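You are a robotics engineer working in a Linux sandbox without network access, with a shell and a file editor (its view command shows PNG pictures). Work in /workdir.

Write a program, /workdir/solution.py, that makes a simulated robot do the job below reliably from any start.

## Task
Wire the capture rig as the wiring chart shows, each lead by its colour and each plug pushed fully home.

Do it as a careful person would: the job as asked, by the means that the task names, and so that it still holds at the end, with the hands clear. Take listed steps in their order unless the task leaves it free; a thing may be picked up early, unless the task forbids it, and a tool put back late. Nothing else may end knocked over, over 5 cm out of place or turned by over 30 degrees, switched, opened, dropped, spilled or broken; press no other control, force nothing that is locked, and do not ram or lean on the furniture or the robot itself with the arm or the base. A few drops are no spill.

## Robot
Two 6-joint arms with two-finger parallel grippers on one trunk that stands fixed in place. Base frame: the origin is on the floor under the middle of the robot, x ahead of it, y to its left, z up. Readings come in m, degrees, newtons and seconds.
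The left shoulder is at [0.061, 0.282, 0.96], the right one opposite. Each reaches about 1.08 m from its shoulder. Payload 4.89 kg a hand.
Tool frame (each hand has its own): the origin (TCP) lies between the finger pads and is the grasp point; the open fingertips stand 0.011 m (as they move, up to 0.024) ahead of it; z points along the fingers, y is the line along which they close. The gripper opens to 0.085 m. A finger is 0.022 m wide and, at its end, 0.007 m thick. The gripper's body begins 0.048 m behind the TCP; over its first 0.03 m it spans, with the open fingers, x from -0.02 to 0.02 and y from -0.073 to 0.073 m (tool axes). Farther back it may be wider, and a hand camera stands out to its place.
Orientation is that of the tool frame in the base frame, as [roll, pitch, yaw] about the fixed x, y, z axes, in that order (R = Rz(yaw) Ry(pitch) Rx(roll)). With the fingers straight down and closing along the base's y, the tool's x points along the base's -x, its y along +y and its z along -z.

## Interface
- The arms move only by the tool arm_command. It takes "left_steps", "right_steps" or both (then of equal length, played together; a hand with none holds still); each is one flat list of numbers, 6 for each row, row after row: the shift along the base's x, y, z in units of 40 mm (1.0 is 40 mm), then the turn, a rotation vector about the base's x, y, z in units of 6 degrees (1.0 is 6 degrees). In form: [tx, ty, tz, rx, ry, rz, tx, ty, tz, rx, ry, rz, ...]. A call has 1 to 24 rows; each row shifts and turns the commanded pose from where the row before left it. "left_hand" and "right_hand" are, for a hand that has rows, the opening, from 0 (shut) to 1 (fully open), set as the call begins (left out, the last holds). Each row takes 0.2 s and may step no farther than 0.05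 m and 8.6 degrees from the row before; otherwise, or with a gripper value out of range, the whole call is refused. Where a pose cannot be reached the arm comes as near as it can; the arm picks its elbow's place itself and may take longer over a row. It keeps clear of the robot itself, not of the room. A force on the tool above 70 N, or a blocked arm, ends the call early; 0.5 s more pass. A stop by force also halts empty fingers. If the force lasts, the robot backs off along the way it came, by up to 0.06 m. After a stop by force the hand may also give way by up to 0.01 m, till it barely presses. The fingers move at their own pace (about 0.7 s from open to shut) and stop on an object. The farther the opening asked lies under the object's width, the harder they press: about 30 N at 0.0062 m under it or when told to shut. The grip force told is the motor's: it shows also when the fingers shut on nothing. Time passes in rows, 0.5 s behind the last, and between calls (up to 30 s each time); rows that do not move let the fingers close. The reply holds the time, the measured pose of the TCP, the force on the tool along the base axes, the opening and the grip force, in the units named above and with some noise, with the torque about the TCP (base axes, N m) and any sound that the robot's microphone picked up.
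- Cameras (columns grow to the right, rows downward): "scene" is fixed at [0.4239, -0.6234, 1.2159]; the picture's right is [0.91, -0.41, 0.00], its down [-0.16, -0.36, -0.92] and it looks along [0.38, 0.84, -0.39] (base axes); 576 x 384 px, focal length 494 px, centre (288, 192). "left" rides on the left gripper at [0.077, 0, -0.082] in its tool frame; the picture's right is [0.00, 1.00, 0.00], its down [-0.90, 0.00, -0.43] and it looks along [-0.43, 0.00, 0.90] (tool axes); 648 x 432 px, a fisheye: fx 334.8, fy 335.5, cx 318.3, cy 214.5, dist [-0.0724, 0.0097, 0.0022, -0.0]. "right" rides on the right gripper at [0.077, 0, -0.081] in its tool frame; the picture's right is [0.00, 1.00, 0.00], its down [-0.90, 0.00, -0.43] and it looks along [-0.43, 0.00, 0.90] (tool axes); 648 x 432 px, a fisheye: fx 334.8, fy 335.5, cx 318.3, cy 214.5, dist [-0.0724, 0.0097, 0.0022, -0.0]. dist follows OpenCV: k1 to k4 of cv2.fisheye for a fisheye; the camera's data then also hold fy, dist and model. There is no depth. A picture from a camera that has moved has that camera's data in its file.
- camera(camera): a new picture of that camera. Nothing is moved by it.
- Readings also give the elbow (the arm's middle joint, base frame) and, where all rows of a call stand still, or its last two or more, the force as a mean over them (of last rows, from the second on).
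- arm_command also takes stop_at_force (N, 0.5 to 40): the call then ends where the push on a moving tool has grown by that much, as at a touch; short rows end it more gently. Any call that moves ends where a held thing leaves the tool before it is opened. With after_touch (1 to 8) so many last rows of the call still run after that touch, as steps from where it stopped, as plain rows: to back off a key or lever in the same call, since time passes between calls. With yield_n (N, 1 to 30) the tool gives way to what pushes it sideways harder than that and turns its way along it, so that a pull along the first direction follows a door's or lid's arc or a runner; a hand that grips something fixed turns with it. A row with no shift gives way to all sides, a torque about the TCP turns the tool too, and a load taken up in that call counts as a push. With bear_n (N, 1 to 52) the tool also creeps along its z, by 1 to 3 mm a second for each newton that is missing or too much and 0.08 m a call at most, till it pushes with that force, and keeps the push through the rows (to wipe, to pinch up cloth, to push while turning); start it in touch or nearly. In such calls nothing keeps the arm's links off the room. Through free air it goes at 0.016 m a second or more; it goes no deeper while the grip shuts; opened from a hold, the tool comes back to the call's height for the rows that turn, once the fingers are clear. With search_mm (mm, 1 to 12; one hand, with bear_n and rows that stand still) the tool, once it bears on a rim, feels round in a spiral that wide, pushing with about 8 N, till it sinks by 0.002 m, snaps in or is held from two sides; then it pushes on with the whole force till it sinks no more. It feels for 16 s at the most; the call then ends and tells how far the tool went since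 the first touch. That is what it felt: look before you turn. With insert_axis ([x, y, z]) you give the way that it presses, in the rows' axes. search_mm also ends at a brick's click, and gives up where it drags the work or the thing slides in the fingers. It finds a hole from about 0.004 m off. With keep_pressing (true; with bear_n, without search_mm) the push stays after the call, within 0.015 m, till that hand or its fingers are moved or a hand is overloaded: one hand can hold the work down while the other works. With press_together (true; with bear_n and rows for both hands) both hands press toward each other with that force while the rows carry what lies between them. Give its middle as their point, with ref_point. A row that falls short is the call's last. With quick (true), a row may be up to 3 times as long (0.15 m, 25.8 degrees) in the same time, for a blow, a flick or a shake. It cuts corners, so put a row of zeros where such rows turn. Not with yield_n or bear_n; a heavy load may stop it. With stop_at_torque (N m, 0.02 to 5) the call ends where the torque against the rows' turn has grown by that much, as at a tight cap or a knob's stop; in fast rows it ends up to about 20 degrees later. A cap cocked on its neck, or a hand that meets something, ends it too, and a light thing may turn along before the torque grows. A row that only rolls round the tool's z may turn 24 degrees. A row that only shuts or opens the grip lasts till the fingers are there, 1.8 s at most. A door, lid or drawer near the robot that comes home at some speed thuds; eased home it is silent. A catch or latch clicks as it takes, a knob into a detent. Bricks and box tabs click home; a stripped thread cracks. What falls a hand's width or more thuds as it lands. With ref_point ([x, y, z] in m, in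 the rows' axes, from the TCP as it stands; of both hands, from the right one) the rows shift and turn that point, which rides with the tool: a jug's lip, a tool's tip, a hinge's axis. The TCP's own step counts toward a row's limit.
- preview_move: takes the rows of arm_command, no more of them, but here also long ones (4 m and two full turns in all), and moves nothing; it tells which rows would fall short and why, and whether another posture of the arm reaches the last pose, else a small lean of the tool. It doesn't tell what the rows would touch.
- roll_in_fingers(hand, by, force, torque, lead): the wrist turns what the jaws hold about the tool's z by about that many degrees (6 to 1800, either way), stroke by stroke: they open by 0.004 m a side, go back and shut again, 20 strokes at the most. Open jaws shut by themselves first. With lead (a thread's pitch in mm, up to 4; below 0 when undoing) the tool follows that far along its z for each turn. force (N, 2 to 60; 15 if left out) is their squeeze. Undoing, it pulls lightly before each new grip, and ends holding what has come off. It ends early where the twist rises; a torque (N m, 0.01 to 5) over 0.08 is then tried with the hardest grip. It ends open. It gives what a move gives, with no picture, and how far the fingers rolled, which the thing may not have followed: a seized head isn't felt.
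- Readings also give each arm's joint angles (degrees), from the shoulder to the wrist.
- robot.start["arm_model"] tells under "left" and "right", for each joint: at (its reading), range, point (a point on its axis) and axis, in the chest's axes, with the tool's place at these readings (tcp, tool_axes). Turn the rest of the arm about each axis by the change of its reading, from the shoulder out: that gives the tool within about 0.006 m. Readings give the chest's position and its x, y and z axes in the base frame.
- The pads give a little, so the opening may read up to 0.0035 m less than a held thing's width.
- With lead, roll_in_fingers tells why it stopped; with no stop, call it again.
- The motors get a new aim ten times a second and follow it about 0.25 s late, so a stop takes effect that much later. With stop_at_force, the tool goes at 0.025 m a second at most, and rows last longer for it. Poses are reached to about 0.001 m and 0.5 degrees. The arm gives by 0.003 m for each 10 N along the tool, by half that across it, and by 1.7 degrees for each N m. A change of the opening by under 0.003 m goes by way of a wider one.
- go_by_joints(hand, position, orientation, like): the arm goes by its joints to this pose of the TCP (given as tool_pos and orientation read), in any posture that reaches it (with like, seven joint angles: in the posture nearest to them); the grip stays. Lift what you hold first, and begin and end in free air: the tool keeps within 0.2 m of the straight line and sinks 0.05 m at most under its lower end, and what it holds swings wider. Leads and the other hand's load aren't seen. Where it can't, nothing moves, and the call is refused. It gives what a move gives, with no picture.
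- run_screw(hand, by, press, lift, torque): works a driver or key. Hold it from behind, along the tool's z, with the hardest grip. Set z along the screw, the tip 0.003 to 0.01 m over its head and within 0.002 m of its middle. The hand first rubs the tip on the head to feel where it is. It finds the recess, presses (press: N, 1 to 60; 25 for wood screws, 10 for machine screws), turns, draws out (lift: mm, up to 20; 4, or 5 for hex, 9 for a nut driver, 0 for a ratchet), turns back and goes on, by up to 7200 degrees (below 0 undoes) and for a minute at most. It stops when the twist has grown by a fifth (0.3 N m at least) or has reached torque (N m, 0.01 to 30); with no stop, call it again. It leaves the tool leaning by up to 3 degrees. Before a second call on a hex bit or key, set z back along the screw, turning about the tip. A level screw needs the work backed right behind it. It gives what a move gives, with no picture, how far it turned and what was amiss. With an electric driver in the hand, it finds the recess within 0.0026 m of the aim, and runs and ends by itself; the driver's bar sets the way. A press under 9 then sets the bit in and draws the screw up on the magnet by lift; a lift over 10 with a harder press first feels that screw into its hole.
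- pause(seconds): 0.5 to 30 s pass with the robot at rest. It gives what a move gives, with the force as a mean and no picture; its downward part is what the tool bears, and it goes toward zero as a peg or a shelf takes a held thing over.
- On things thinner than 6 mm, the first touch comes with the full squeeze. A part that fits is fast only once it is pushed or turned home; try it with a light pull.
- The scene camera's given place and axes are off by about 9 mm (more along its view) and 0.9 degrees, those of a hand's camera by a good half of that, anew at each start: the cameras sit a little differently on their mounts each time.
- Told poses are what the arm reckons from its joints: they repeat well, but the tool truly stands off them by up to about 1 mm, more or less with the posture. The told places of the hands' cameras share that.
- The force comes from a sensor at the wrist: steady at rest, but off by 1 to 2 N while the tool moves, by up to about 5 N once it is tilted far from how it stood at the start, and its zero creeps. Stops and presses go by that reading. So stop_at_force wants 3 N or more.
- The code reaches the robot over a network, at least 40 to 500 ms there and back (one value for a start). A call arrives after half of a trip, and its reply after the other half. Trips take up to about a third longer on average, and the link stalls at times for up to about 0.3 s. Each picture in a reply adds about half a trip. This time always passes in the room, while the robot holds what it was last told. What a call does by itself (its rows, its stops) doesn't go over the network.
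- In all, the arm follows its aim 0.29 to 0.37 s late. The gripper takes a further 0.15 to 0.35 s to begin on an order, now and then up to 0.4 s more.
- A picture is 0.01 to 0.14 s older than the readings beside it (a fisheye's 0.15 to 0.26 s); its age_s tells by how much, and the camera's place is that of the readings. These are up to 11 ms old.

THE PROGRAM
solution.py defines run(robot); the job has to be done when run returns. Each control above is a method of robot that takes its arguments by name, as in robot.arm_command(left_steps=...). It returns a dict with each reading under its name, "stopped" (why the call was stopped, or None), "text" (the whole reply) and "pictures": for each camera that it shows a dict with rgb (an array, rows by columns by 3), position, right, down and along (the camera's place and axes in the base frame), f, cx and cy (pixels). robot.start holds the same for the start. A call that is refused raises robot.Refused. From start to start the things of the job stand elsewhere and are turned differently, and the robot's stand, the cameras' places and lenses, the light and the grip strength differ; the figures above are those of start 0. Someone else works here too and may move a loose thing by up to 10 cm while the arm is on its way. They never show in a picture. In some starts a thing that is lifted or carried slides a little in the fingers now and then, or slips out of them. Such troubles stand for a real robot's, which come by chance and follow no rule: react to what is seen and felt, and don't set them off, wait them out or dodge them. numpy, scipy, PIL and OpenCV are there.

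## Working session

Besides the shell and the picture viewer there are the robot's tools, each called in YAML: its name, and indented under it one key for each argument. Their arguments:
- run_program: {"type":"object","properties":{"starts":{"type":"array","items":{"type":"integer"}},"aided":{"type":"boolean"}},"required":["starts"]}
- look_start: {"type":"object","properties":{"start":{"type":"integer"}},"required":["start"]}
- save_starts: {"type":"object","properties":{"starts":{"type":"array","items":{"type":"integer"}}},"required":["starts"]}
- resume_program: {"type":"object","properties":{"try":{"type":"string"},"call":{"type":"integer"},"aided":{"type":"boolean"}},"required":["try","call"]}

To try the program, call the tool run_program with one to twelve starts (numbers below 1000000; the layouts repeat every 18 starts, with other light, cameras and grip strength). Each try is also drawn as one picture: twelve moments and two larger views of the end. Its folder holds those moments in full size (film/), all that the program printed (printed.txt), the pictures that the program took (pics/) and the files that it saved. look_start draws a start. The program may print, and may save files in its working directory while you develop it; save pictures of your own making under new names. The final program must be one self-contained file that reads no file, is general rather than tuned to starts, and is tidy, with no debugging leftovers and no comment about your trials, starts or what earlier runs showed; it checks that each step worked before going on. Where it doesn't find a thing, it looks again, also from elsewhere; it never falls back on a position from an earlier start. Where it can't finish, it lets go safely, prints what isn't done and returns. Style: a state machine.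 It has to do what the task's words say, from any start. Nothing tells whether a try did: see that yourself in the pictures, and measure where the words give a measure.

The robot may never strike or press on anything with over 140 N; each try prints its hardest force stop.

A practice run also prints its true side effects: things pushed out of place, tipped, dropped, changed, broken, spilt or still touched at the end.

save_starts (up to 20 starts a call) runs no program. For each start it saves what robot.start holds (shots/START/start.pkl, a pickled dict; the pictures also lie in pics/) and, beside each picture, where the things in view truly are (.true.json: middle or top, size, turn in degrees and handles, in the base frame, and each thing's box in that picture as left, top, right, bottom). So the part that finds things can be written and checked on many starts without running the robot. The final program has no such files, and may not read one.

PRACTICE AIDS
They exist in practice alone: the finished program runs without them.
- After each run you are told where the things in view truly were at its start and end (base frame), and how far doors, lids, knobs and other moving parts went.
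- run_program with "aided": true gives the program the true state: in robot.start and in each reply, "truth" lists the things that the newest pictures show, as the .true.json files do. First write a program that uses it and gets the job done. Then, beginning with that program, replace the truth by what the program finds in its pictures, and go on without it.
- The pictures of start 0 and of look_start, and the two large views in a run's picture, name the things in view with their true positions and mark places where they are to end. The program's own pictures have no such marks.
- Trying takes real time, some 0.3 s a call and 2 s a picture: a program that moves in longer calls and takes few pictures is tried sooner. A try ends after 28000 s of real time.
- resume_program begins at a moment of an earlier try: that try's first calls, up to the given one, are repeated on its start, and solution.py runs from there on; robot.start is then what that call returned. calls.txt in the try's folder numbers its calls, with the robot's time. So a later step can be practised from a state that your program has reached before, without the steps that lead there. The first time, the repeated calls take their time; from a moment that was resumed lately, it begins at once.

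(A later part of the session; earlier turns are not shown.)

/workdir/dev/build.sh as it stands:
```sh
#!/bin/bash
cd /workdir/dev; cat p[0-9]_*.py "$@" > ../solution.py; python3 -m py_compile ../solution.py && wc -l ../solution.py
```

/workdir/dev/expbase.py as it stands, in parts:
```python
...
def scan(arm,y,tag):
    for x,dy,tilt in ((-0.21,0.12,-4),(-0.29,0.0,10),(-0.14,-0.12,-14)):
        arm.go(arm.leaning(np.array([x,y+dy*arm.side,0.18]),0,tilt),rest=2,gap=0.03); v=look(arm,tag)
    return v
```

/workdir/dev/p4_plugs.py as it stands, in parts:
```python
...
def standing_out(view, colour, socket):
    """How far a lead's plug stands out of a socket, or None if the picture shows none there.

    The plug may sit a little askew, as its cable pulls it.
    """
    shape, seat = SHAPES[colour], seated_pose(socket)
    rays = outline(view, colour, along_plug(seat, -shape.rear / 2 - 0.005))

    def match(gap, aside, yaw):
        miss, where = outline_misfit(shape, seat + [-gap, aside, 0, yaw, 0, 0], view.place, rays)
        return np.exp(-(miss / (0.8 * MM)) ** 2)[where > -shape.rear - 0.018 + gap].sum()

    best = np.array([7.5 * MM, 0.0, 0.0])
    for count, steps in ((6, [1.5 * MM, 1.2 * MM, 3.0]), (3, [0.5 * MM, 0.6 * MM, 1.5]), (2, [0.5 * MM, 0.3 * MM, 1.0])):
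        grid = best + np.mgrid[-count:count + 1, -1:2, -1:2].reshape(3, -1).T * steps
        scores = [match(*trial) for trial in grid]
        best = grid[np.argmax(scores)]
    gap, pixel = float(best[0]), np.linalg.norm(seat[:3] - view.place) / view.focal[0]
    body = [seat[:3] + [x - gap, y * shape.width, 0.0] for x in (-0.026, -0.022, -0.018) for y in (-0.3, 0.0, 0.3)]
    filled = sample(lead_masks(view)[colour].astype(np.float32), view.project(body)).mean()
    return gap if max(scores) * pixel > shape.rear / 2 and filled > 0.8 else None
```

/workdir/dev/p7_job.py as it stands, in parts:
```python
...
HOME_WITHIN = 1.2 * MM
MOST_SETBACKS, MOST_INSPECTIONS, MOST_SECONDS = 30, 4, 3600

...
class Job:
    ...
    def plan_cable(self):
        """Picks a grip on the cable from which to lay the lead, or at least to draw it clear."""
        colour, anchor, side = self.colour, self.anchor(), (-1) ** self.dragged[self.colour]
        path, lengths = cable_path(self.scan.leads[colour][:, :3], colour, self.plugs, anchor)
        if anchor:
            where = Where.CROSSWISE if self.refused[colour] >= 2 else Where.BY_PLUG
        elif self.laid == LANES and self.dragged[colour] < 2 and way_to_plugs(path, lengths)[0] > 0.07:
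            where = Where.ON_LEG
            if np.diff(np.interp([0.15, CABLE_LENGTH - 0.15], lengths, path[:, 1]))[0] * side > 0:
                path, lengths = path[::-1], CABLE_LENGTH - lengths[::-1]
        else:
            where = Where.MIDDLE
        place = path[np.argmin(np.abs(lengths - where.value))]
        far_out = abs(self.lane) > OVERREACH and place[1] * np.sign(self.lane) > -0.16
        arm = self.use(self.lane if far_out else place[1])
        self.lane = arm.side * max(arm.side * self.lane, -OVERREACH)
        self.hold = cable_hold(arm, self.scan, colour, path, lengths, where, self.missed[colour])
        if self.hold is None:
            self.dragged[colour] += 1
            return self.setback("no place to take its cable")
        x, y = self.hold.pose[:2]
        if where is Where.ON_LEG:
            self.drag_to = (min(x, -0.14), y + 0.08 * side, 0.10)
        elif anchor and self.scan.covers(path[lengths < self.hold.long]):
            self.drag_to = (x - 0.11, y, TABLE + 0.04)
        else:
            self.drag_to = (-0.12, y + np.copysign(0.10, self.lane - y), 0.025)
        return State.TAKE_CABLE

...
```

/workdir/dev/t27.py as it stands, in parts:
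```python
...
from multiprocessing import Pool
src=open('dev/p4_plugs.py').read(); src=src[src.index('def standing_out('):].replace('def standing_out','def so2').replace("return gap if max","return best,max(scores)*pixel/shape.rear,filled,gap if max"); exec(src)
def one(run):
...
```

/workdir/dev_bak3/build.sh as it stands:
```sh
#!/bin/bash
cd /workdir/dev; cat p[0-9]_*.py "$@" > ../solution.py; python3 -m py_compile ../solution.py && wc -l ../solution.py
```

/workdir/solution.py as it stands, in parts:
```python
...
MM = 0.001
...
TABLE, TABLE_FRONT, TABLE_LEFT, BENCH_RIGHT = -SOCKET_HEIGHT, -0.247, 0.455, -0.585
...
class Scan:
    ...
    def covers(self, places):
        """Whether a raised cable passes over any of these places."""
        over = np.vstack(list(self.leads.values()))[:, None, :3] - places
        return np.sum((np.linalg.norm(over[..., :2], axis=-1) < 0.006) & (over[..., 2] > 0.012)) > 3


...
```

```bash
cd /workdir && cp -r dev dev_bak4 && python3 - <<'E'
import re
p='dev/p7_job.py'; s=open(p).read()
s=s.replace("""        elif anchor and self.scan.covers(path[lengths < self.hold.long]):
            self.drag_to = (x - 0.11, y, TABLE + 0.04)
""","""        elif anchor and x > -0.17 and self.scan.covers(path[lengths < self.hold.long]):
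            self.drag_to = (max(x - 0.11, TABLE_FRONT + 0.017), y, TABLE + 0.04)
""")
s=s.replace("MOST_SECONDS = 30, 4, 3600","MOST_SECONDS = 45, 4, 3600")
open(p,'w').write(s)
p='dev/p4_plugs.py'; s=open(p).read()
old="""    for count, steps in ((6, [1.5 * MM, 1.2 * MM, 3.0]), (3, [0.5 * MM, 0.6 * MM, 1.5]), (2, [0.5 * MM, 0.3 * MM, 1.0])):
        grid = best + np.mgrid[-count:count + 1, -1:2, -1:2].reshape(3, -1).T * steps
"""
new="""    for count, steps in ((6, [1.5, 1.2, 3.0]), (3, [0.5, 0.6, 1.5]), (2, [0.5, 0.3, 1.0])):
        grid = best + np.mgrid[-count:count + 1, -1:2, -1:2].reshape(3, -1).T * steps * [MM, MM, 1.0]
"""
assert old in s
open(p,'w').write(s.replace(old,new))
E
dev/build.sh && awk 'length>120 {print FNR": "length}' solution.py; python3 -m pyflakes solution.py 2>&1 | head; python3 - <<'E'
import ast,re,collections
s=open('/workdir/solution.py').read()
t=ast.parse(s)
names=collections.Counter(re.findall(r'[A-Za-z_][A-Za-z_0-9]*',s))
defs=set()
for n in ast.walk(t):
    if isinstance(n,(ast.FunctionDef,ast.ClassDef)): defs.add(n.name)
    if isinstance(n,ast.Name) and isinstance(n.ctx,ast.Store): defs.add(n.id)
    if isinstance(n,ast.Attribute) and isinstance(n.ctx,ast.Store): defs.add(n.attr)
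    if isinstance(n,ast.arg): defs.add(n.arg)
    if isinstance(n,ast.alias): defs.add(n.asname or n.name)
print([d for d in defs if names[d]<2])
E
grep -n "#" solution.py | grep -v -- "-----" ; grep -n "open(\|import\|truth" solution.py
```

```text
1474 ../solution.py
python3.13: No module named pyflakes
['inspect', 'run', 'carry', 'put_back', 'check', 'drag', 'plan_cable', 'choose', 'find', 'plan_plug', 'take_plug', 'finish', 'recover', 'take_cable', 'survey']
63:# Pictures
129:# The rig
132:# Sockets: place along the rail from the hub's middle (to the left), shape, colour of the case.
143:# Cases: colour, middle along the rail, half width, depth, top over the sockets' line.
293:# Leads. From here on, places are given in the rig's frame.
296:# The wiring chart: each lead's sockets, the outer one first.
424:# Plugs. A plug's pose is [x, y, z, yaw, rise, roll] of the middle of its body's front.
593:# The arms. A pose is [x, y, z, yaw, tilt, roll]: fingers down, leaning by tilt toward yaw and by
594:# roll to the left of it, with the camera trailing behind.
719:# Where the fingers fit
726:# The gripper by height over its tips: half size along the jaws, across them, share of the gap in that.
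732:# Two sets of places for a scan's camera (x, outward from its middle, z), and how far to each side it holds.
862:    BY_PLUG = 0.035         # to lay the loose plug of a lead whose other plug is in
863:    ON_LEG = 0.07           # to part a lead's two legs
864:    CROSSWISE = 0.09        # as BY_PLUG, but so that the plug comes to lie on another side
872:    stretch: np.ndarray     # places of the cable in and next to the jaws
873:    ends: np.ndarray        # where the loose plugs lie
874:    short: float            # the shortest and the longest length of cable that will hang
876:    liftable: bool          # whether the lead can be laid from this grip, not merely dragged
877:    lay_yaw: float          # the tool's yaw that turns the plugs toward the rig
878:    offset: np.ndarray      # how far the plugs then hang out from under the fingers
1017:# The job
1020:# Where along the rail each lead is laid before it is plugged in, and where one may wait.
1024:SPRING_OUT = 1.2    # a plug lands this much farther from its lead's other socket than the hand lays it
8:import heapq
9:from collections import Counter
10:from dataclasses import dataclass
11:from enum import Enum, auto
13:import cv2
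14:import numpy as np
15:from scipy import ndimage
16:from scipy.optimize import approx_fprime, least_squares
17:from scipy.spatial import cKDTree
18:from scipy.spatial.transform import Rotation
```

```bash
cd /workdir && cat dev/debug.py; cat dev/sl.sh; ls runs | tail -20; ls runs/$(ls runs | tail -1)
```

```text
# ---- development wrapper ----
import pickle, time
_LOG = open('log.txt', 'w')
np.set_printoptions(precision=4, suppress=True, linewidth=200)
_REC, _TAG, _TRUTH, _N = [], ['survey'], [None], [0]
def log(*a): print(*a, file=_LOG, flush=True)
def _look(self):
    rep = self.robot.camera(camera=self.name); _N[0] += 1; _TRUTH[0] = rep.get('truth')
    _REC.append(dict(tag=_TAG[0], hand=self.name, mount=self.mount.copy(), truth=_TRUTH[0], pose=self.pose, gap=self.gap, frame=(self.frame.origin, self.frame.yaw)))
    pickle.dump(_REC, open('rec.pkl', 'wb'))
    return View(rep['pictures'][self.name], self.mount, self.frame)
Arm.look = _look
_play = Arm.play
def _play2(self, rows, gap=None, **o):
    h = self.heard; s = _play(self, rows, gap, **o); _N[0] += 1
    if s or self.heard != h: log('    call', _N[0], 'stop:', (s or '')[:110], '| heard', self.heard[len(h):], self.pose, 'gap', self.gap, 'F', self.reading('ft_force'))
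    return s
Arm.play = _play2
_go = Arm.go
def _go2(self, *p, **o):
    s = _go(self, *p, **o); e = self.pose - p[-1]
    if not s and (np.linalg.norm(e[:3]) > 0.003 or np.abs(e[3:]).max() > 1.5): log('    SHORT', _N[0], p[-1], e)
    return s
Arm.go = _go2
def _spy(name, show):
    f = globals()[name]
    def g(*a, **k):
        r = f(*a, **k); log('    ' + name, show(r, *a)); return r
    globals()[name] = g
_spy('standing_out', lambda r, *a: r); _spy('cable_shift', lambda r, *a: r); _spy('plug_room', lambda r, *a: (round(r, 4), a[3]))
_spy('cable_path', lambda r, *a: (len(r[0]), r[0][0], r[0][-1], r[1][[0, -1]]))
_scan = Job.take_scan
def _scan2(self, middle):
    t = _TAG[0]; _TAG[0] = f'scan {self.colour} {middle:.3f}'; log('    scan', round(middle, 3), 'rec', len(_REC)); _scan(self, middle); _TAG[0] = t
    log('     ', {c: len(p) for c, p in self.scan.leads.items()})
Job.take_scan = _scan2
def _true(job):
    return [(job.arm.frame.to_local(t['centre']), t.get('yaw'), t.get('tilt')) for t in _TRUTH[0] or [] if t['name'] == f'{job.colour} plug']
_STATES = []
def _dump(job, state):
    d = {k: v for k, v in vars(job).items() if k not in ('left', 'right', 'arm', 'scan', 'hold', 'in_hand')}
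    _STATES.append(pickle.dumps(dict(call=_N[0], state=state.name, job=d, arm=job.arm.name, hold=job.hold and vars(job.hold), in_hand=job.in_hand and vars(job.in_hand),
        model=job.arm.readings['arm_model'], arms={a.name: (a.mount, a.frame.origin, a.frame.yaw, a.yaw) for a in (job.left, job.right)})))
    pickle.dump(_STATES, open('states.pkl', 'wb'))
def restore(robot, blob):
    import base64, zlib
    d = pickle.loads(zlib.decompress(base64.b64decode(blob))); start = dict(robot.start); start.setdefault('arm_model', d['model'])
    class R:
        def __getattr__(s, k): return start if k == 'start' else getattr(robot, k)
    if 'chest position' not in start or 'left_tool_pos' not in start: start.update(robot.pause(seconds=0.5)); _N[0] += 1
    job = Job(R()); vars(job).update({k: v for k, v in d['job'].items() if k != 'dragged'}); _N[0] += d['call']
    for a in (job.left, job.right):
        a.mount, o, y, a.yaw = d['arms'][a.name]; a.frame = Rig(o, y)
    job.arm = getattr(job, d['arm']); job.hold = d['hold'] and Hold(**d['hold']); job.in_hand = d['in_hand'] and PlugInHand(**d['in_hand'])
    return job, State[d['state']]
def _wrap(name):
    f = getattr(Job, name)
    def g(self):
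        _TAG[0] = f'{name} {self.colour} {self.socket}'; t = time.process_time(); n = _N[0]; r = f(self)
        extra = {'survey': lambda: [(a.frame.origin, a.frame.yaw, a.mount) for a in (self.left, self.right)], 'choose': lambda: (self.colour, self.lane), 'find': lambda: (self.plugs, _true(self)),
                 'plan_cable': lambda: self.hold and (self.hold.pose, round(float(self.hold.short), 3), round(float(self.hold.long), 3), round(float(self.hold.lay_yaw)), self.hold.offset[:2], self.hold.liftable, self.lane, np.array(self.drag_to)), 'take_cable': lambda: (self.arm.pose, self.arm.gap),
                 'plan_plug': lambda: (self.socket, self.plug), 'take_plug': lambda: (self.plug, self.arm.gap, self.in_hand), 'check': lambda: self.socket,
                 'insert': lambda: self.arm.heard}.get(name, lambda: '')()
        log(f'[{n}-{_N[0]} t={self.arm.readings["clock"]:.0f} cpu={time.process_time() - t:.1f}]', name, self.arm.name, '->', r.name, extra); _dump(self, r); return r
    setattr(Job, name, g)
for _s in State:
    if _s is not State.DONE: _wrap(_s.name.lower())
_setback = Job.setback
def _setback2(self, what, place=None):
    log('  SETBACK', self.colour, what); return _setback(self, what, place)
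Job.setback = _setback2
_after = Job.after_error
def _after2(self, state, error):
    import traceback; log('  ERROR', traceback.format_exc()); return _after(self, state, error)
Job.after_error = _after2
#!/bin/bash
# condensed log: sl.sh run [grep pattern]
grep -vE "^      \{|recover|cable_shift \[|standing_out -?0.00[01]" $1/log.txt | sed -e 's/array//g' -e 's/np.float64//g' -e 's/stopped in row//' -e 's/the force on the tool changed by as much as was asked.*| heard/FORCE/' -e 's/  */ /g' | grep -E "${2:-.}" | cut -c1-${3:-230}
018_start2022
018_start2027
018_start300010
018_start300014
018_start300016
018_start300019
018_start300021
018_start300023
019_start4032
019_start4033
019_start4034
019_start4036
019_start4037
019_start4038
019_start4040
019_start4042
019_start4043
019_start4045
019_start4047
019_start4049
calls.txt
film
film.png
log.txt
pics
printed.txt
rec.pkl
solution.py
states.pkl
```

run_program:
  starts: [700002,700003,700004,700005,700006,700007,700008,700009,700010,700011,700012,700013]
  aided: false

```text
start 700002: the program ran to its end; ended at 668 s after 305 calls; force stops 0; side effects: none; picture: runs/020_start700002/film.png
truly, at the start (base frame, m): red lead middle [0.68, 0.319, 0.743]; red plug middle [0.65, 0.183, 0.746], turned 176.0 degrees; red plug middle [0.686, 0.196, 0.747], turned 170.0 degrees; blue lead middle [0.717, -0.042, 0.743]; blue plug middle [0.668, 0.091, 0.747], turned 10.0 degrees; blue plug middle [0.718, 0.085, 0.747], turned 11.0 degrees; green lead middle [0.731, 0.205, 0.744]; green plug middle [0.768, 0.068, 0.747], turned -158.0 degrees; green plug middle [0.806, 0.101, 0.747], turned -157.0 degrees; yellow lead middle [0.728, -0.151, 0.744]; yellow plug middle [0.755, -0.013, 0.747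], turned -22.0 degrees; yellow plug middle [0.801, -0.043, 0.746], turned -22.0 degrees
truly, at the end (base frame, m): red lead middle [0.725, 0.237, 0.766]; red plug middle [0.848, 0.143, 0.79], turned -90.0 degrees; red plug middle [0.848, 0.325, 0.79], turned -90.0 degrees; blue lead middle [0.722, 0.158, 0.764]; blue plug middle [0.85, 0.23, 0.79], turned -90.0 degrees; blue plug middle [0.85, 0.091, 0.79], turned -90.0 degrees; green lead middle [0.722, -0.026, 0.765]; green plug middle [0.85, -0.1, 0.79], turned -90.0 degrees; green plug middle [0.85, 0.039, 0.79], turned -90.0 degrees; yellow lead middle [0.724, -0.102, 0.766]; yellow plug middle [0.85, -0.013, 0.79], turned -90.0 degrees; yellow plug middle [0.85, -0.185, 0.79], turned -90.0 degrees; roller post middle [0.733, -0.545, 0.764], turned -90.0 degrees; roller post middle [0.739, -0.6, 0.764], turned -90.0 degrees; roller post middle [0.733, -0.655, 0.764], turned -90.0 degrees
All eight plugs are home.

start 700003: the program ran to its end; ended at 645 s after 303 calls; force stops 0; side effects: none; picture: runs/020_start700003/film.png
truly, at the start (base frame, m): red lead middle [0.656, 0.204, 0.743]; red plug middle [0.613, 0.068, 0.746], turned 174.0 degrees; red plug middle [0.643, 0.087, 0.746], turned 160.0 degrees; blue lead middle [0.631, -0.143, 0.743]; blue plug middle [0.623, -0.001, 0.747], turned -6.0 degrees; blue plug middle [0.669, -0.023, 0.747], turned -6.0 degrees; green lead middle [0.699, 0.243, 0.744]; green plug middle [0.732, 0.109, 0.747], turned -160.0 degrees; green plug middle [0.75, 0.127, 0.747], turned -163.0 degrees; yellow lead middle [0.713, -0.175, 0.743]; yellow plug middle [0.725, -0.033, 0.746], turned -14.0 degrees; yellow plug middle [0.768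, -0.06, 0.746], turned -14.0 degrees
truly, at the end (base frame, m): red lead middle [0.675, 0.186, 0.766]; red plug middle [0.798, 0.093, 0.79], turned -90.0 degrees; red plug middle [0.798, 0.275, 0.79], turned -89.0 degrees; blue lead middle [0.672, 0.107, 0.764]; blue plug middle [0.799, 0.18, 0.79], turned -90.0 degrees; blue plug middle [0.799, 0.041, 0.79], turned -90.0 degrees; green lead middle [0.672, -0.075, 0.764]; green plug middle [0.799, -0.15, 0.79], turned -90.0 degrees; green plug middle [0.8, -0.011, 0.79], turned -90.0 degrees; yellow lead middle [0.674, -0.152, 0.766]; yellow plug middle [0.8, -0.063, 0.79], turned -90.0 degrees; yellow plug middle [0.8, -0.235, 0.79], turned -90.0 degrees; roller post middle [0.683, -0.595, 0.764], turned -90.0 degrees; roller post middle [0.689, -0.65, 0.764], turned -90.0 degrees; roller post middle [0.683, -0.705, 0.764], turned -90.0 degrees; stage platter middle [0.823, -0.68, 0.759], turned -80.0 degrees
All eight plugs are home.

start 700004: the program ran to its end; ended at 669 s after 302 calls; force stops 0; side effects: none; picture: runs/020_start700004/film.png
truly, at the start (base frame, m): red lead middle [0.613, 0.282, 0.743]; red plug middle [0.622, 0.142, 0.746], turned -167.0 degrees; red plug middle [0.665, 0.168, 0.746], turned -167.0 degrees; blue lead middle [0.691, -0.238, 0.745]; blue plug middle [0.607, -0.125, 0.747], turned 26.0 degrees; blue plug middle [0.66, -0.114, 0.747], turned 24.0 degrees; green lead middle [0.772, 0.277, 0.743]; green plug middle [0.72, 0.147, 0.747], turned 162.0 degrees; green plug middle [0.771, 0.148, 0.747], turned 162.0 degrees; yellow lead middle [0.695, -0.164, 0.743]; yellow plug middle [0.703, -0.022, 0.746], turned -13.0 degrees; yellow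 plug middle [0.746, -0.048, 0.746], turned -11.0 degrees
truly, at the end (base frame, m): red lead middle [0.675, 0.187, 0.766]; red plug middle [0.798, 0.093, 0.79], turned -90.0 degrees; red plug middle [0.798, 0.275, 0.79], turned -90.0 degrees; blue lead middle [0.672, 0.107, 0.765]; blue plug middle [0.799, 0.18, 0.79], turned -90.0 degrees; blue plug middle [0.799, 0.041, 0.79], turned -90.0 degrees; green lead middle [0.672, -0.084, 0.765]; green plug middle [0.8, -0.15, 0.79], turned -90.0 degrees; green plug middle [0.799, -0.011, 0.79], turned -90.0 degrees; yellow lead middle [0.674, -0.152, 0.766]; yellow plug middle [0.8, -0.063, 0.79], turned -90.0 degrees; yellow plug middle [0.8, -0.235, 0.79], turned -90.0 degrees; roller post middle [0.683, -0.595, 0.764], turned -90.0 degrees; roller post middle [0.689, -0.65, 0.764], turned -90.0 degrees; roller post middle [0.683, -0.705, 0.764], turned -90.0 degrees; stage platter middle [0.823, -0.68, 0.759], turned -80.0 degrees
All eight plugs are home.

start 700005: the program ran to its end; ended at 655 s after 293 calls; force stops 0; side effects: none; picture: runs/020_start700005/film.png
truly, at the start (base frame, m): red lead middle [0.613, 0.15, 0.743]; red plug middle [0.63, 0.011, 0.746], turned -164.0 degrees; red plug middle [0.672, 0.039, 0.746], turned -164.0 degrees; blue lead middle [0.665, -0.337, 0.743]; blue plug middle [0.634, -0.198, 0.747], turned 3.0 degrees; blue plug middle [0.683, -0.212, 0.747], turned 3.0 degrees; green lead middle [0.752, 0.157, 0.743]; green plug middle [0.732, 0.017, 0.747], turned -179.0 degrees; green plug middle [0.78, 0.034, 0.747], turned -179.0 degrees; yellow lead middle [0.743, -0.306, 0.743]; yellow plug middle [0.715, -0.166, 0.746], turned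 2.0 degrees; yellow plug middle [0.764, -0.181, 0.746], turned 2.0 degrees
truly, at the end (base frame, m): red lead middle [0.675, 0.137, 0.766]; red plug middle [0.798, 0.043, 0.79], turned -90.0 degrees; red plug middle [0.798, 0.225, 0.79], turned -90.0 degrees; blue lead middle [0.672, 0.057, 0.764]; blue plug middle [0.8, 0.13, 0.79], turned -90.0 degrees; blue plug middle [0.8, -0.009, 0.79], turned -90.0 degrees; green lead middle [0.672, -0.126, 0.764]; green plug middle [0.8, -0.2, 0.79], turned -90.0 degrees; green plug middle [0.8, -0.061, 0.79], turned -90.0 degrees; yellow lead middle [0.674, -0.202, 0.766]; yellow plug middle [0.8, -0.113, 0.79], turned -90.0 degrees; yellow plug middle [0.8, -0.285, 0.79], turned -90.0 degrees; roller post middle [0.683, -0.645, 0.764], turned -90.0 degrees; roller post middle [0.689, -0.7, 0.764], turned -90.0 degrees; roller post middle [0.683, -0.755, 0.764], turned -90.0 degrees
All eight plugs are home.

start 700006: the program ran to its end; ended at 697 s after 297 calls; force stops 0; side effects: none; picture: runs/020_start700006/film.png
truly, at the start (base frame, m): red lead middle [0.543, 0.243, 0.712]; red plug middle [0.597, 0.121, 0.746], turned 25.0 degrees; red plug middle [0.627, 0.168, 0.746], turned -47.0 degrees; blue lead middle [0.614, -0.202, 0.744]; blue plug middle [0.612, -0.058, 0.747], turned -6.0 degrees; blue plug middle [0.654, -0.086, 0.747], turned -6.0 degrees; green lead middle [0.663, 0.223, 0.743]; green plug middle [0.702, 0.09, 0.747], turned -155.0 degrees; green plug middle [0.741, 0.12, 0.747], turned -152.0 degrees; yellow lead middle [0.696, -0.143, 0.744]; yellow plug middle [0.729, -0.006, 0.746], turned -21.0 degrees; yellow plug middle [0.768, -0.036, 0.746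], turned -23.0 degrees
truly, at the end (base frame, m): red lead middle [0.676, 0.195, 0.766]; red plug middle [0.798, 0.093, 0.79], turned -90.0 degrees; red plug middle [0.798, 0.275, 0.79], turned -90.0 degrees; blue lead middle [0.672, 0.107, 0.764]; blue plug middle [0.8, 0.18, 0.79], turned -90.0 degrees; blue plug middle [0.8, 0.041, 0.79], turned -90.0 degrees; green lead middle [0.672, -0.076, 0.764]; green plug middle [0.8, -0.15, 0.79], turned -90.0 degrees; green plug middle [0.8, -0.011, 0.79], turned -90.0 degrees; yellow lead middle [0.674, -0.151, 0.766]; yellow plug middle [0.8, -0.063, 0.79], turned -90.0 degrees; yellow plug middle [0.8, -0.235, 0.79], turned -90.0 degrees; roller post middle [0.683, -0.595, 0.764], turned -90.0 degrees; roller post middle [0.689, -0.65, 0.764], turned -90.0 degrees; roller post middle [0.683, -0.705, 0.764], turned -90.0 degrees; stage platter middle [0.823, -0.68, 0.759], turned -80.0 degrees
All eight plugs are home.

start 700007: the program ran to its end; ended at 728 s after 299 calls; force stops 0; side effects: none; picture: runs/020_start700007/film.png
truly, at the start (base frame, m): red lead middle [0.583, 0.292, 0.742]; red plug middle [0.641, 0.164, 0.746], turned -146.0 degrees; red plug middle [0.672, 0.204, 0.746], turned -146.0 degrees; blue lead middle [0.611, -0.188, 0.743]; blue plug middle [0.594, -0.047, 0.747], turned -2.0 degrees; blue plug middle [0.641, -0.065, 0.747], turned -2.0 degrees; green lead middle [0.708, 0.208, 0.743]; green plug middle [0.722, 0.065, 0.747], turned -159.0 degrees; green plug middle [0.761, 0.097, 0.747], turned -159.0 degrees; yellow lead middle [0.765, -0.155, 0.743]; yellow plug middle [0.716, -0.022, 0.746], turned 11.0 degrees; yellow plug middle [0.766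, -0.028, 0.746], turned 11.0 degrees
truly, at the end (base frame, m): red lead middle [0.675, 0.187, 0.766]; red plug middle [0.798, 0.093, 0.79], turned -90.0 degrees; red plug middle [0.798, 0.275, 0.79], turned -90.0 degrees; blue lead middle [0.672, 0.108, 0.764]; blue plug middle [0.8, 0.18, 0.79], turned -90.0 degrees; blue plug middle [0.8, 0.041, 0.79], turned -90.0 degrees; green lead middle [0.673, -0.068, 0.764]; green plug middle [0.8, -0.15, 0.79], turned -90.0 degrees; green plug middle [0.8, -0.011, 0.79], turned -90.0 degrees; yellow lead middle [0.674, -0.152, 0.766]; yellow plug middle [0.8, -0.063, 0.79], turned -90.0 degrees; yellow plug middle [0.8, -0.235, 0.79], turned -90.0 degrees; roller post middle [0.683, -0.595, 0.764], turned -90.0 degrees; roller post middle [0.689, -0.65, 0.764], turned -90.0 degrees; roller post middle [0.683, -0.705, 0.764], turned -90.0 degrees; stage platter middle [0.823, -0.68, 0.759], turned -80.0 degrees
All eight plugs are home.

start 700008: the program ran to its end; ended at 732 s after 312 calls; force stops 0; side effects: none; picture: runs/020_start700008/film.png
truly, at the start (base frame, m): red lead middle [0.665, 0.211, 0.743]; red plug middle [0.615, 0.085, 0.746], turned 171.0 degrees; red plug middle [0.664, 0.083, 0.746], turned 172.0 degrees; blue lead middle [0.685, -0.135, 0.743]; blue plug middle [0.742, -0.012, 0.747], turned -23.0 degrees; blue plug middle [0.78, -0.045, 0.747], turned -23.0 degrees; green lead middle [0.732, 0.229, 0.744]; green plug middle [0.746, 0.086, 0.747], turned -170.0 degrees; green plug middle [0.776, 0.115, 0.747], turned -166.0 degrees; yellow lead middle [0.773, -0.265, 0.743]; yellow plug middle [0.733, -0.128, 0.746], turned 7.0 degrees; yellow plug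 middle [0.783, -0.138, 0.746], turned 7.0 degrees
truly, at the end (base frame, m): red lead middle [0.675, 0.187, 0.766]; red plug middle [0.798, 0.093, 0.79], turned -90.0 degrees; red plug middle [0.798, 0.275, 0.79], turned -90.0 degrees; blue lead middle [0.674, 0.123, 0.764]; blue plug middle [0.799, 0.18, 0.79], turned -90.0 degrees; blue plug middle [0.8, 0.041, 0.79], turned -90.0 degrees; green lead middle [0.672, -0.076, 0.765]; green plug middle [0.8, -0.15, 0.79], turned -90.0 degrees; green plug middle [0.8, -0.011, 0.79], turned -90.0 degrees; yellow lead middle [0.674, -0.151, 0.765]; yellow plug middle [0.8, -0.063, 0.79], turned -90.0 degrees; yellow plug middle [0.8, -0.235, 0.79], turned -90.0 degrees; roller post middle [0.683, -0.595, 0.764], turned -90.0 degrees; roller post middle [0.689, -0.65, 0.764], turned -90.0 degrees; roller post middle [0.683, -0.705, 0.764], turned -90.0 degrees; stage platter middle [0.823, -0.68, 0.759], turned -80.0 degrees
All eight plugs are home.

start 700009: the program ran to its end; ended at 758 s after 310 calls; force stops 0; side effects: none; picture: runs/020_start700009/film.png
truly, at the start (base frame, m): red lead middle [0.631, 0.348, 0.743]; red plug middle [0.632, 0.207, 0.746], turned -170.0 degrees; red plug middle [0.677, 0.234, 0.747], turned -171.0 degrees; blue lead middle [0.629, -0.206, 0.743]; blue plug middle [0.624, -0.064, 0.747], turned -7.0 degrees; blue plug middle [0.67, -0.086, 0.747], turned -7.0 degrees; green lead middle [0.704, 0.192, 0.743]; green plug middle [0.739, 0.054, 0.747], turned -156.0 degrees; green plug middle [0.777, 0.088, 0.747], turned -156.0 degrees; yellow lead middle [0.78, -0.191, 0.743]; yellow plug middle [0.725, -0.067, 0.746], turned 27.0 degrees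; yellow plug middle [0.776, -0.059, 0.746], turned 27.0 degrees
truly, at the end (base frame, m): red lead middle [0.675, 0.237, 0.766]; red plug middle [0.798, 0.143, 0.79], turned -90.0 degrees; red plug middle [0.798, 0.325, 0.79], turned -90.0 degrees; blue lead middle [0.672, 0.157, 0.764]; blue plug middle [0.799, 0.23, 0.79], turned -90.0 degrees; blue plug middle [0.8, 0.091, 0.79], turned -90.0 degrees; green lead middle [0.672, -0.026, 0.765]; green plug middle [0.8, -0.1, 0.79], turned -90.0 degrees; green plug middle [0.8, 0.039, 0.79], turned -90.0 degrees; yellow lead middle [0.675, -0.089, 0.767]; yellow plug middle [0.8, -0.013, 0.79], turned -90.0 degrees; yellow plug middle [0.8, -0.185, 0.79], turned -90.0 degrees; roller post middle [0.683, -0.545, 0.764], turned -90.0 degrees; roller post middle [0.689, -0.6, 0.764], turned -90.0 degrees; roller post middle [0.683, -0.655, 0.764], turned -90.0 degrees; stage platter middle [0.823, -0.63, 0.759], turned -80.0 degrees
All eight plugs are home.

start 700010: the program ran to its end; ended at 791 s after 318 calls; force stops 0; side effects: none; picture: runs/020_start700010/film.png
truly, at the start (base frame, m): red lead middle [0.576, 0.205, 0.741]; red plug middle [0.604, 0.067, 0.746], turned -159.0 degrees; red plug middle [0.643, 0.099, 0.746], turned -159.0 degrees; blue lead middle [0.688, -0.303, 0.743]; blue plug middle [0.609, -0.185, 0.747], turned 25.0 degrees; blue plug middle [0.659, -0.18, 0.747], turned 22.0 degrees; green lead middle [0.736, 0.227, 0.743]; green plug middle [0.726, 0.085, 0.747], turned -175.0 degrees; green plug middle [0.772, 0.105, 0.747], turned -175.0 degrees; yellow lead middle [0.753, -0.309, 0.744]; yellow plug middle [0.733, -0.159, 0.746], turned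 2.0 degrees; yellow plug middle [0.771, -0.197, 0.746], turned 11.0 degrees; roller post middle [0.683, -0.645, 0.764], turned -90.0 degrees; roller post middle [0.689, -0.7, 0.764], turned -90.0 degrees
truly, at the end (base frame, m): red lead middle [0.675, 0.137, 0.766]; red plug middle [0.798, 0.043, 0.79], turned -90.0 degrees; red plug middle [0.798, 0.225, 0.79], turned -90.0 degrees; blue lead middle [0.672, 0.057, 0.764]; blue plug middle [0.8, 0.13, 0.79], turned -90.0 degrees; blue plug middle [0.8, -0.009, 0.79], turned -90.0 degrees; green lead middle [0.672, -0.126, 0.765]; green plug middle [0.8, -0.2, 0.79], turned -90.0 degrees; green plug middle [0.799, -0.061, 0.79], turned -90.0 degrees; yellow lead middle [0.674, -0.202, 0.766]; yellow plug middle [0.8, -0.113, 0.79], turned -89.0 degrees; yellow plug middle [0.8, -0.285, 0.79], turned -90.0 degrees; roller post middle [0.683, -0.645, 0.764], turned -90.0 degrees; roller post middle [0.689, -0.7, 0.764], turned -90.0 degrees; roller post middle [0.683, -0.755, 0.764], turned -90.0 degrees
All eight plugs are home.

start 700011: the program ran to its end; ended at 796 s after 334 calls; force stops 0; side effects: none; picture: runs/020_start700011/film.png
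truly, at the start (base frame, m): red lead middle [0.609, 0.119, 0.743]; red plug middle [0.619, -0.021, 0.746], turned -166.0 degrees; red plug middle [0.662, 0.006, 0.746], turned -166.0 degrees; blue lead middle [0.671, -0.167, 0.743]; blue plug middle [0.723, -0.07, 0.747], turned -3.0 degrees; blue plug middle [0.77, -0.089, 0.747], turned -3.0 degrees; green lead middle [0.747, 0.235, 0.743]; green plug middle [0.725, 0.095, 0.747], turned -179.0 degrees; green plug middle [0.773, 0.111, 0.747], turned -179.0 degrees; yellow lead middle [0.764, -0.288, 0.743]; yellow plug middle [0.715, -0.154, 0.746], turned 11.0 degrees; yellow plug middle [0.765, -0.161, 0.746], turned 11.0 degrees; roller post middle [0.683, -0.645, 0.764], turned -90.0 degrees; roller post middle [0.689, -0.7, 0.764], turned -90.0 degrees
truly, at the end (base frame, m): red lead middle [0.675, 0.137, 0.765]; red plug middle [0.798, 0.043, 0.79], turned -90.0 degrees; red plug middle [0.798, 0.225, 0.79], turned -89.0 degrees; blue lead middle [0.691, 0.101, 0.765]; blue plug middle [0.799, 0.13, 0.79], turned -90.0 degrees; blue plug middle [0.8, -0.009, 0.79], turned -90.0 degrees; green lead middle [0.672, -0.126, 0.764]; green plug middle [0.8, -0.2, 0.79], turned -90.0 degrees; green plug middle [0.8, -0.06, 0.79], turned -90.0 degrees; yellow lead middle [0.674, -0.202, 0.766]; yellow plug middle [0.8, -0.113, 0.79], turned -90.0 degrees; yellow plug middle [0.8, -0.285, 0.79], turned -90.0 degrees; roller post middle [0.683, -0.645, 0.764], turned -90.0 degrees; roller post middle [0.689, -0.7, 0.764], turned -90.0 degrees; roller post middle [0.683, -0.755, 0.764], turned -90.0 degrees
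green lead: no plug lies ready to be taken; laying it anew
green lead: it lay awkwardly and was drawn aside
green lead: its plug would not go into CAM 2 DATA
All eight plugs are home.

start 700012: the program ran to its end; ended at 734 s after 307 calls; force stops 0; side effects: none; picture: runs/020_start700012/film.png
truly, at the start (base frame, m): red lead middle [0.726, 0.328, 0.743]; red plug middle [0.687, 0.194, 0.746], turned 173.0 degrees; red plug middle [0.736, 0.204, 0.746], turned 173.0 degrees; blue lead middle [0.748, -0.21, 0.746]; blue plug middle [0.673, -0.088, 0.747], turned 21.0 degrees; blue plug middle [0.725, -0.086, 0.748], turned 20.0 degrees; green lead middle [0.795, 0.213, 0.743]; green plug middle [0.783, 0.071, 0.747], turned -175.0 degrees; green plug middle [0.83, 0.091, 0.747], turned -175.0 degrees; yellow lead middle [0.766, -0.148, 0.744]; yellow plug middle [0.784, -0.009, 0.746], turned -16.0 degrees; yellow plug middle [0.827, -0.033, 0.746], turned -17.0 degrees; roller post middle [0.733, -0.545, 0.764], turned -90.0 degrees; roller post middle [0.739, -0.6, 0.764], turned -90.0 degrees
truly, at the end (base frame, m): red lead middle [0.725, 0.237, 0.766]; red plug middle [0.848, 0.143, 0.79], turned -90.0 degrees; red plug middle [0.848, 0.325, 0.79], turned -90.0 degrees; blue lead middle [0.722, 0.158, 0.764]; blue plug middle [0.849, 0.23, 0.79], turned -90.0 degrees; blue plug middle [0.849, 0.091, 0.79], turned -90.0 degrees; green lead middle [0.722, -0.026, 0.764]; green plug middle [0.85, -0.1, 0.79], turned -90.0 degrees; green plug middle [0.849, 0.04, 0.79], turned -90.0 degrees; yellow lead middle [0.724, -0.102, 0.766]; yellow plug middle [0.85, -0.013, 0.79], turned -90.0 degrees; yellow plug middle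 [0.85, -0.185, 0.79], turned -90.0 degrees; roller post middle [0.733, -0.545, 0.764], turned -90.0 degrees; roller post middle [0.739, -0.6, 0.764], turned -90.0 degrees; roller post middle [0.733, -0.655, 0.764], turned -90.0 degrees
All eight plugs are home.

start 700013: the program ran to its end; ended at 666 s after 301 calls; force stops 0; side effects: none; picture: runs/020_start700013/film.png
truly, at the start (base frame, m): red lead middle [0.576, 0.177, 0.741]; red plug middle [0.603, 0.039, 0.746], turned -159.0 degrees; red plug middle [0.643, 0.071, 0.746], turned -159.0 degrees; blue lead middle [0.628, -0.257, 0.743]; blue plug middle [0.645, -0.116, 0.747], turned -16.0 degrees; blue plug middle [0.686, -0.144, 0.747], turned -16.0 degrees; green lead middle [0.76, 0.15, 0.743]; green plug middle [0.741, 0.009, 0.747], turned -178.0 degrees; green plug middle [0.789, 0.026, 0.747], turned -178.0 degrees; yellow lead middle [0.744, -0.211, 0.743]; yellow plug middle [0.72, -0.07, 0.746], turned 0.0 degrees; yellow plug middle [0.768, -0.086, 0.746], turned 0.0 degrees; roller post middle [0.683, -0.645, 0.764], turned -90.0 degrees
truly, at the end (base frame, m): red lead middle [0.675, 0.137, 0.766]; red plug middle [0.798, 0.043, 0.79], turned -90.0 degrees; red plug middle [0.798, 0.225, 0.79], turned -90.0 degrees; blue lead middle [0.672, 0.057, 0.764]; blue plug middle [0.799, 0.13, 0.79], turned -90.0 degrees; blue plug middle [0.8, -0.009, 0.79], turned -90.0 degrees; green lead middle [0.672, -0.126, 0.765]; green plug middle [0.799, -0.199, 0.79], turned -90.0 degrees; green plug middle [0.8, -0.06, 0.79], turned -90.0 degrees; yellow lead middle [0.674, -0.201, 0.766]; yellow plug middle [0.8, -0.113, 0.79], turned -90.0 degrees;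 yellow plug middle [0.8, -0.285, 0.79], turned -90.0 degrees; roller post middle [0.683, -0.645, 0.764], turned -90.0 degrees; roller post middle [0.689, -0.7, 0.764], turned -90.0 degrees; roller post middle [0.683, -0.755, 0.764], turned -90.0 degrees
All eight plugs are home.
```

View /workdir/runs/020_start700011/film.png

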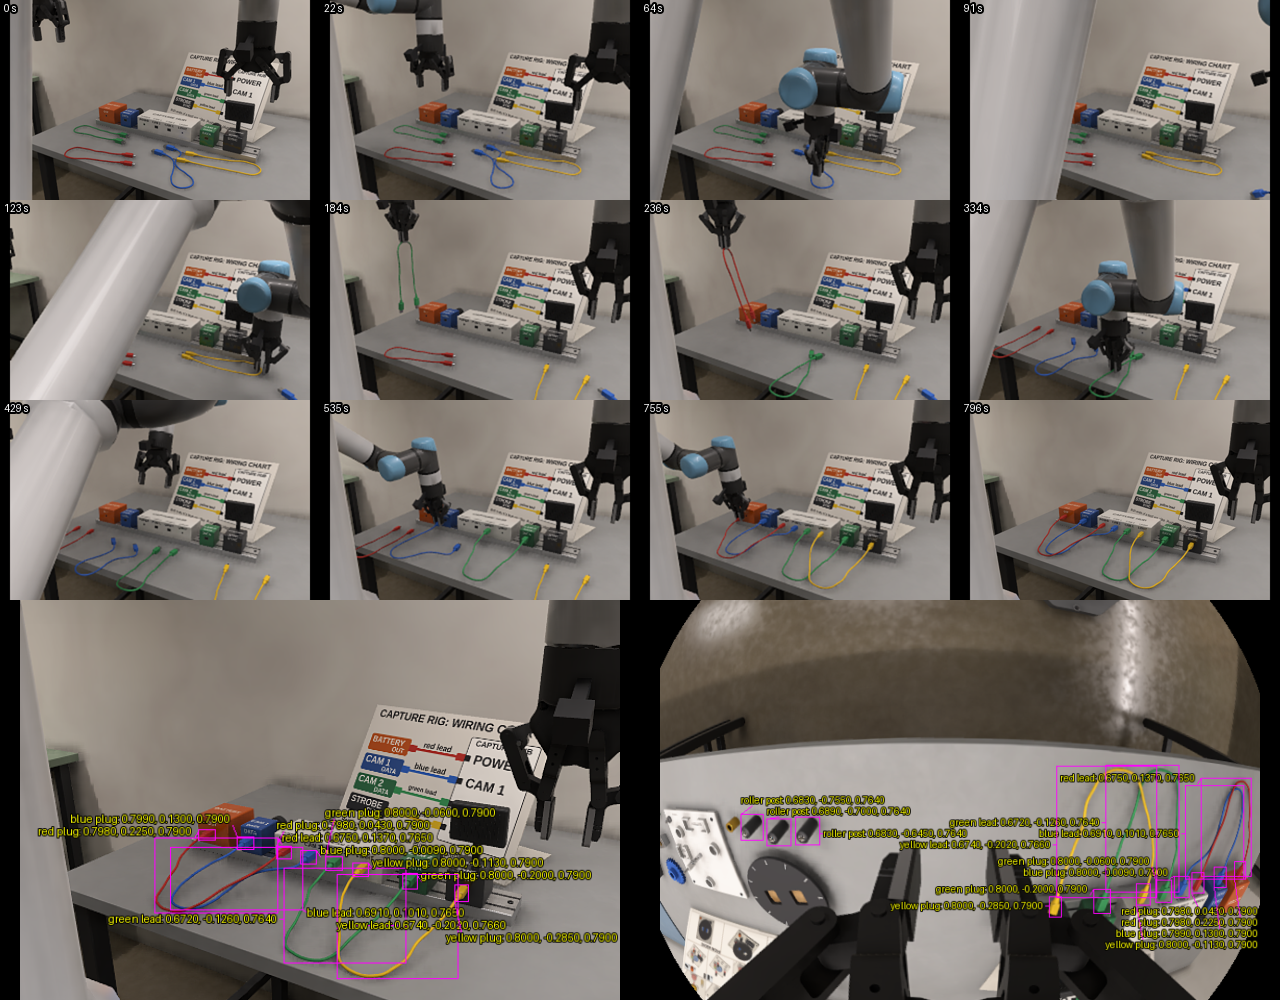

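```bash
cd /workdir && cp solution.py solution_020.py && md5sum solution.py && ls runs/020_start700011 runs/020_start700011/film
```

```text
c99ced171e138305f6ab3abded8d08ff  solution.py
runs/020_start700011:
calls.txt
film
film.png
pics
printed.txt
solution.py

runs/020_start700011/film:
00_0s.png
01_22s.png
02_64s.png
03_91s.png
04_123s.png
05_184s.png
06_236s.png
07_334s.png
08_429s.png
09_535s.png
10_755s.png
11_796s.png
```

```bash
cd /workdir && python3 - <<'E'
from PIL import Image
import glob
fs=sorted(glob.glob('runs/020_start700011/pics/*.png')); print(len(fs), fs[:12])
a=Image.open('start0/pics/000_scene.png'); print(a.size)
a=a.crop((280,60,520,260)).resize((840,700),Image.LANCZOS)
b=Image.open([f for f in fs if 'right' in f][1]); 
m=Image.new('RGB',(840+972,700)); m.paste(a,(0,0)); m.paste(b.resize((972,648),Image.LANCZOS),(840,0)); m.save('chart_again.png')
E
```

```text
95 ['runs/020_start700011/pics/000_left.png', 'runs/020_start700011/pics/000_right.png', 'runs/020_start700011/pics/000_scene.png', 'runs/020_start700011/pics/003_left.png', 'runs/020_start700011/pics/006_left.png', 'runs/020_start700011/pics/008_left.png', 'runs/020_start700011/pics/011_left.png', 'runs/020_start700011/pics/013_left.png', 'runs/020_start700011/pics/016_left.png', 'runs/020_start700011/pics/018_left.png', 'runs/020_start700011/pics/021_left.png', 'runs/020_start700011/pics/025_right.png']
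(576, 384)
```

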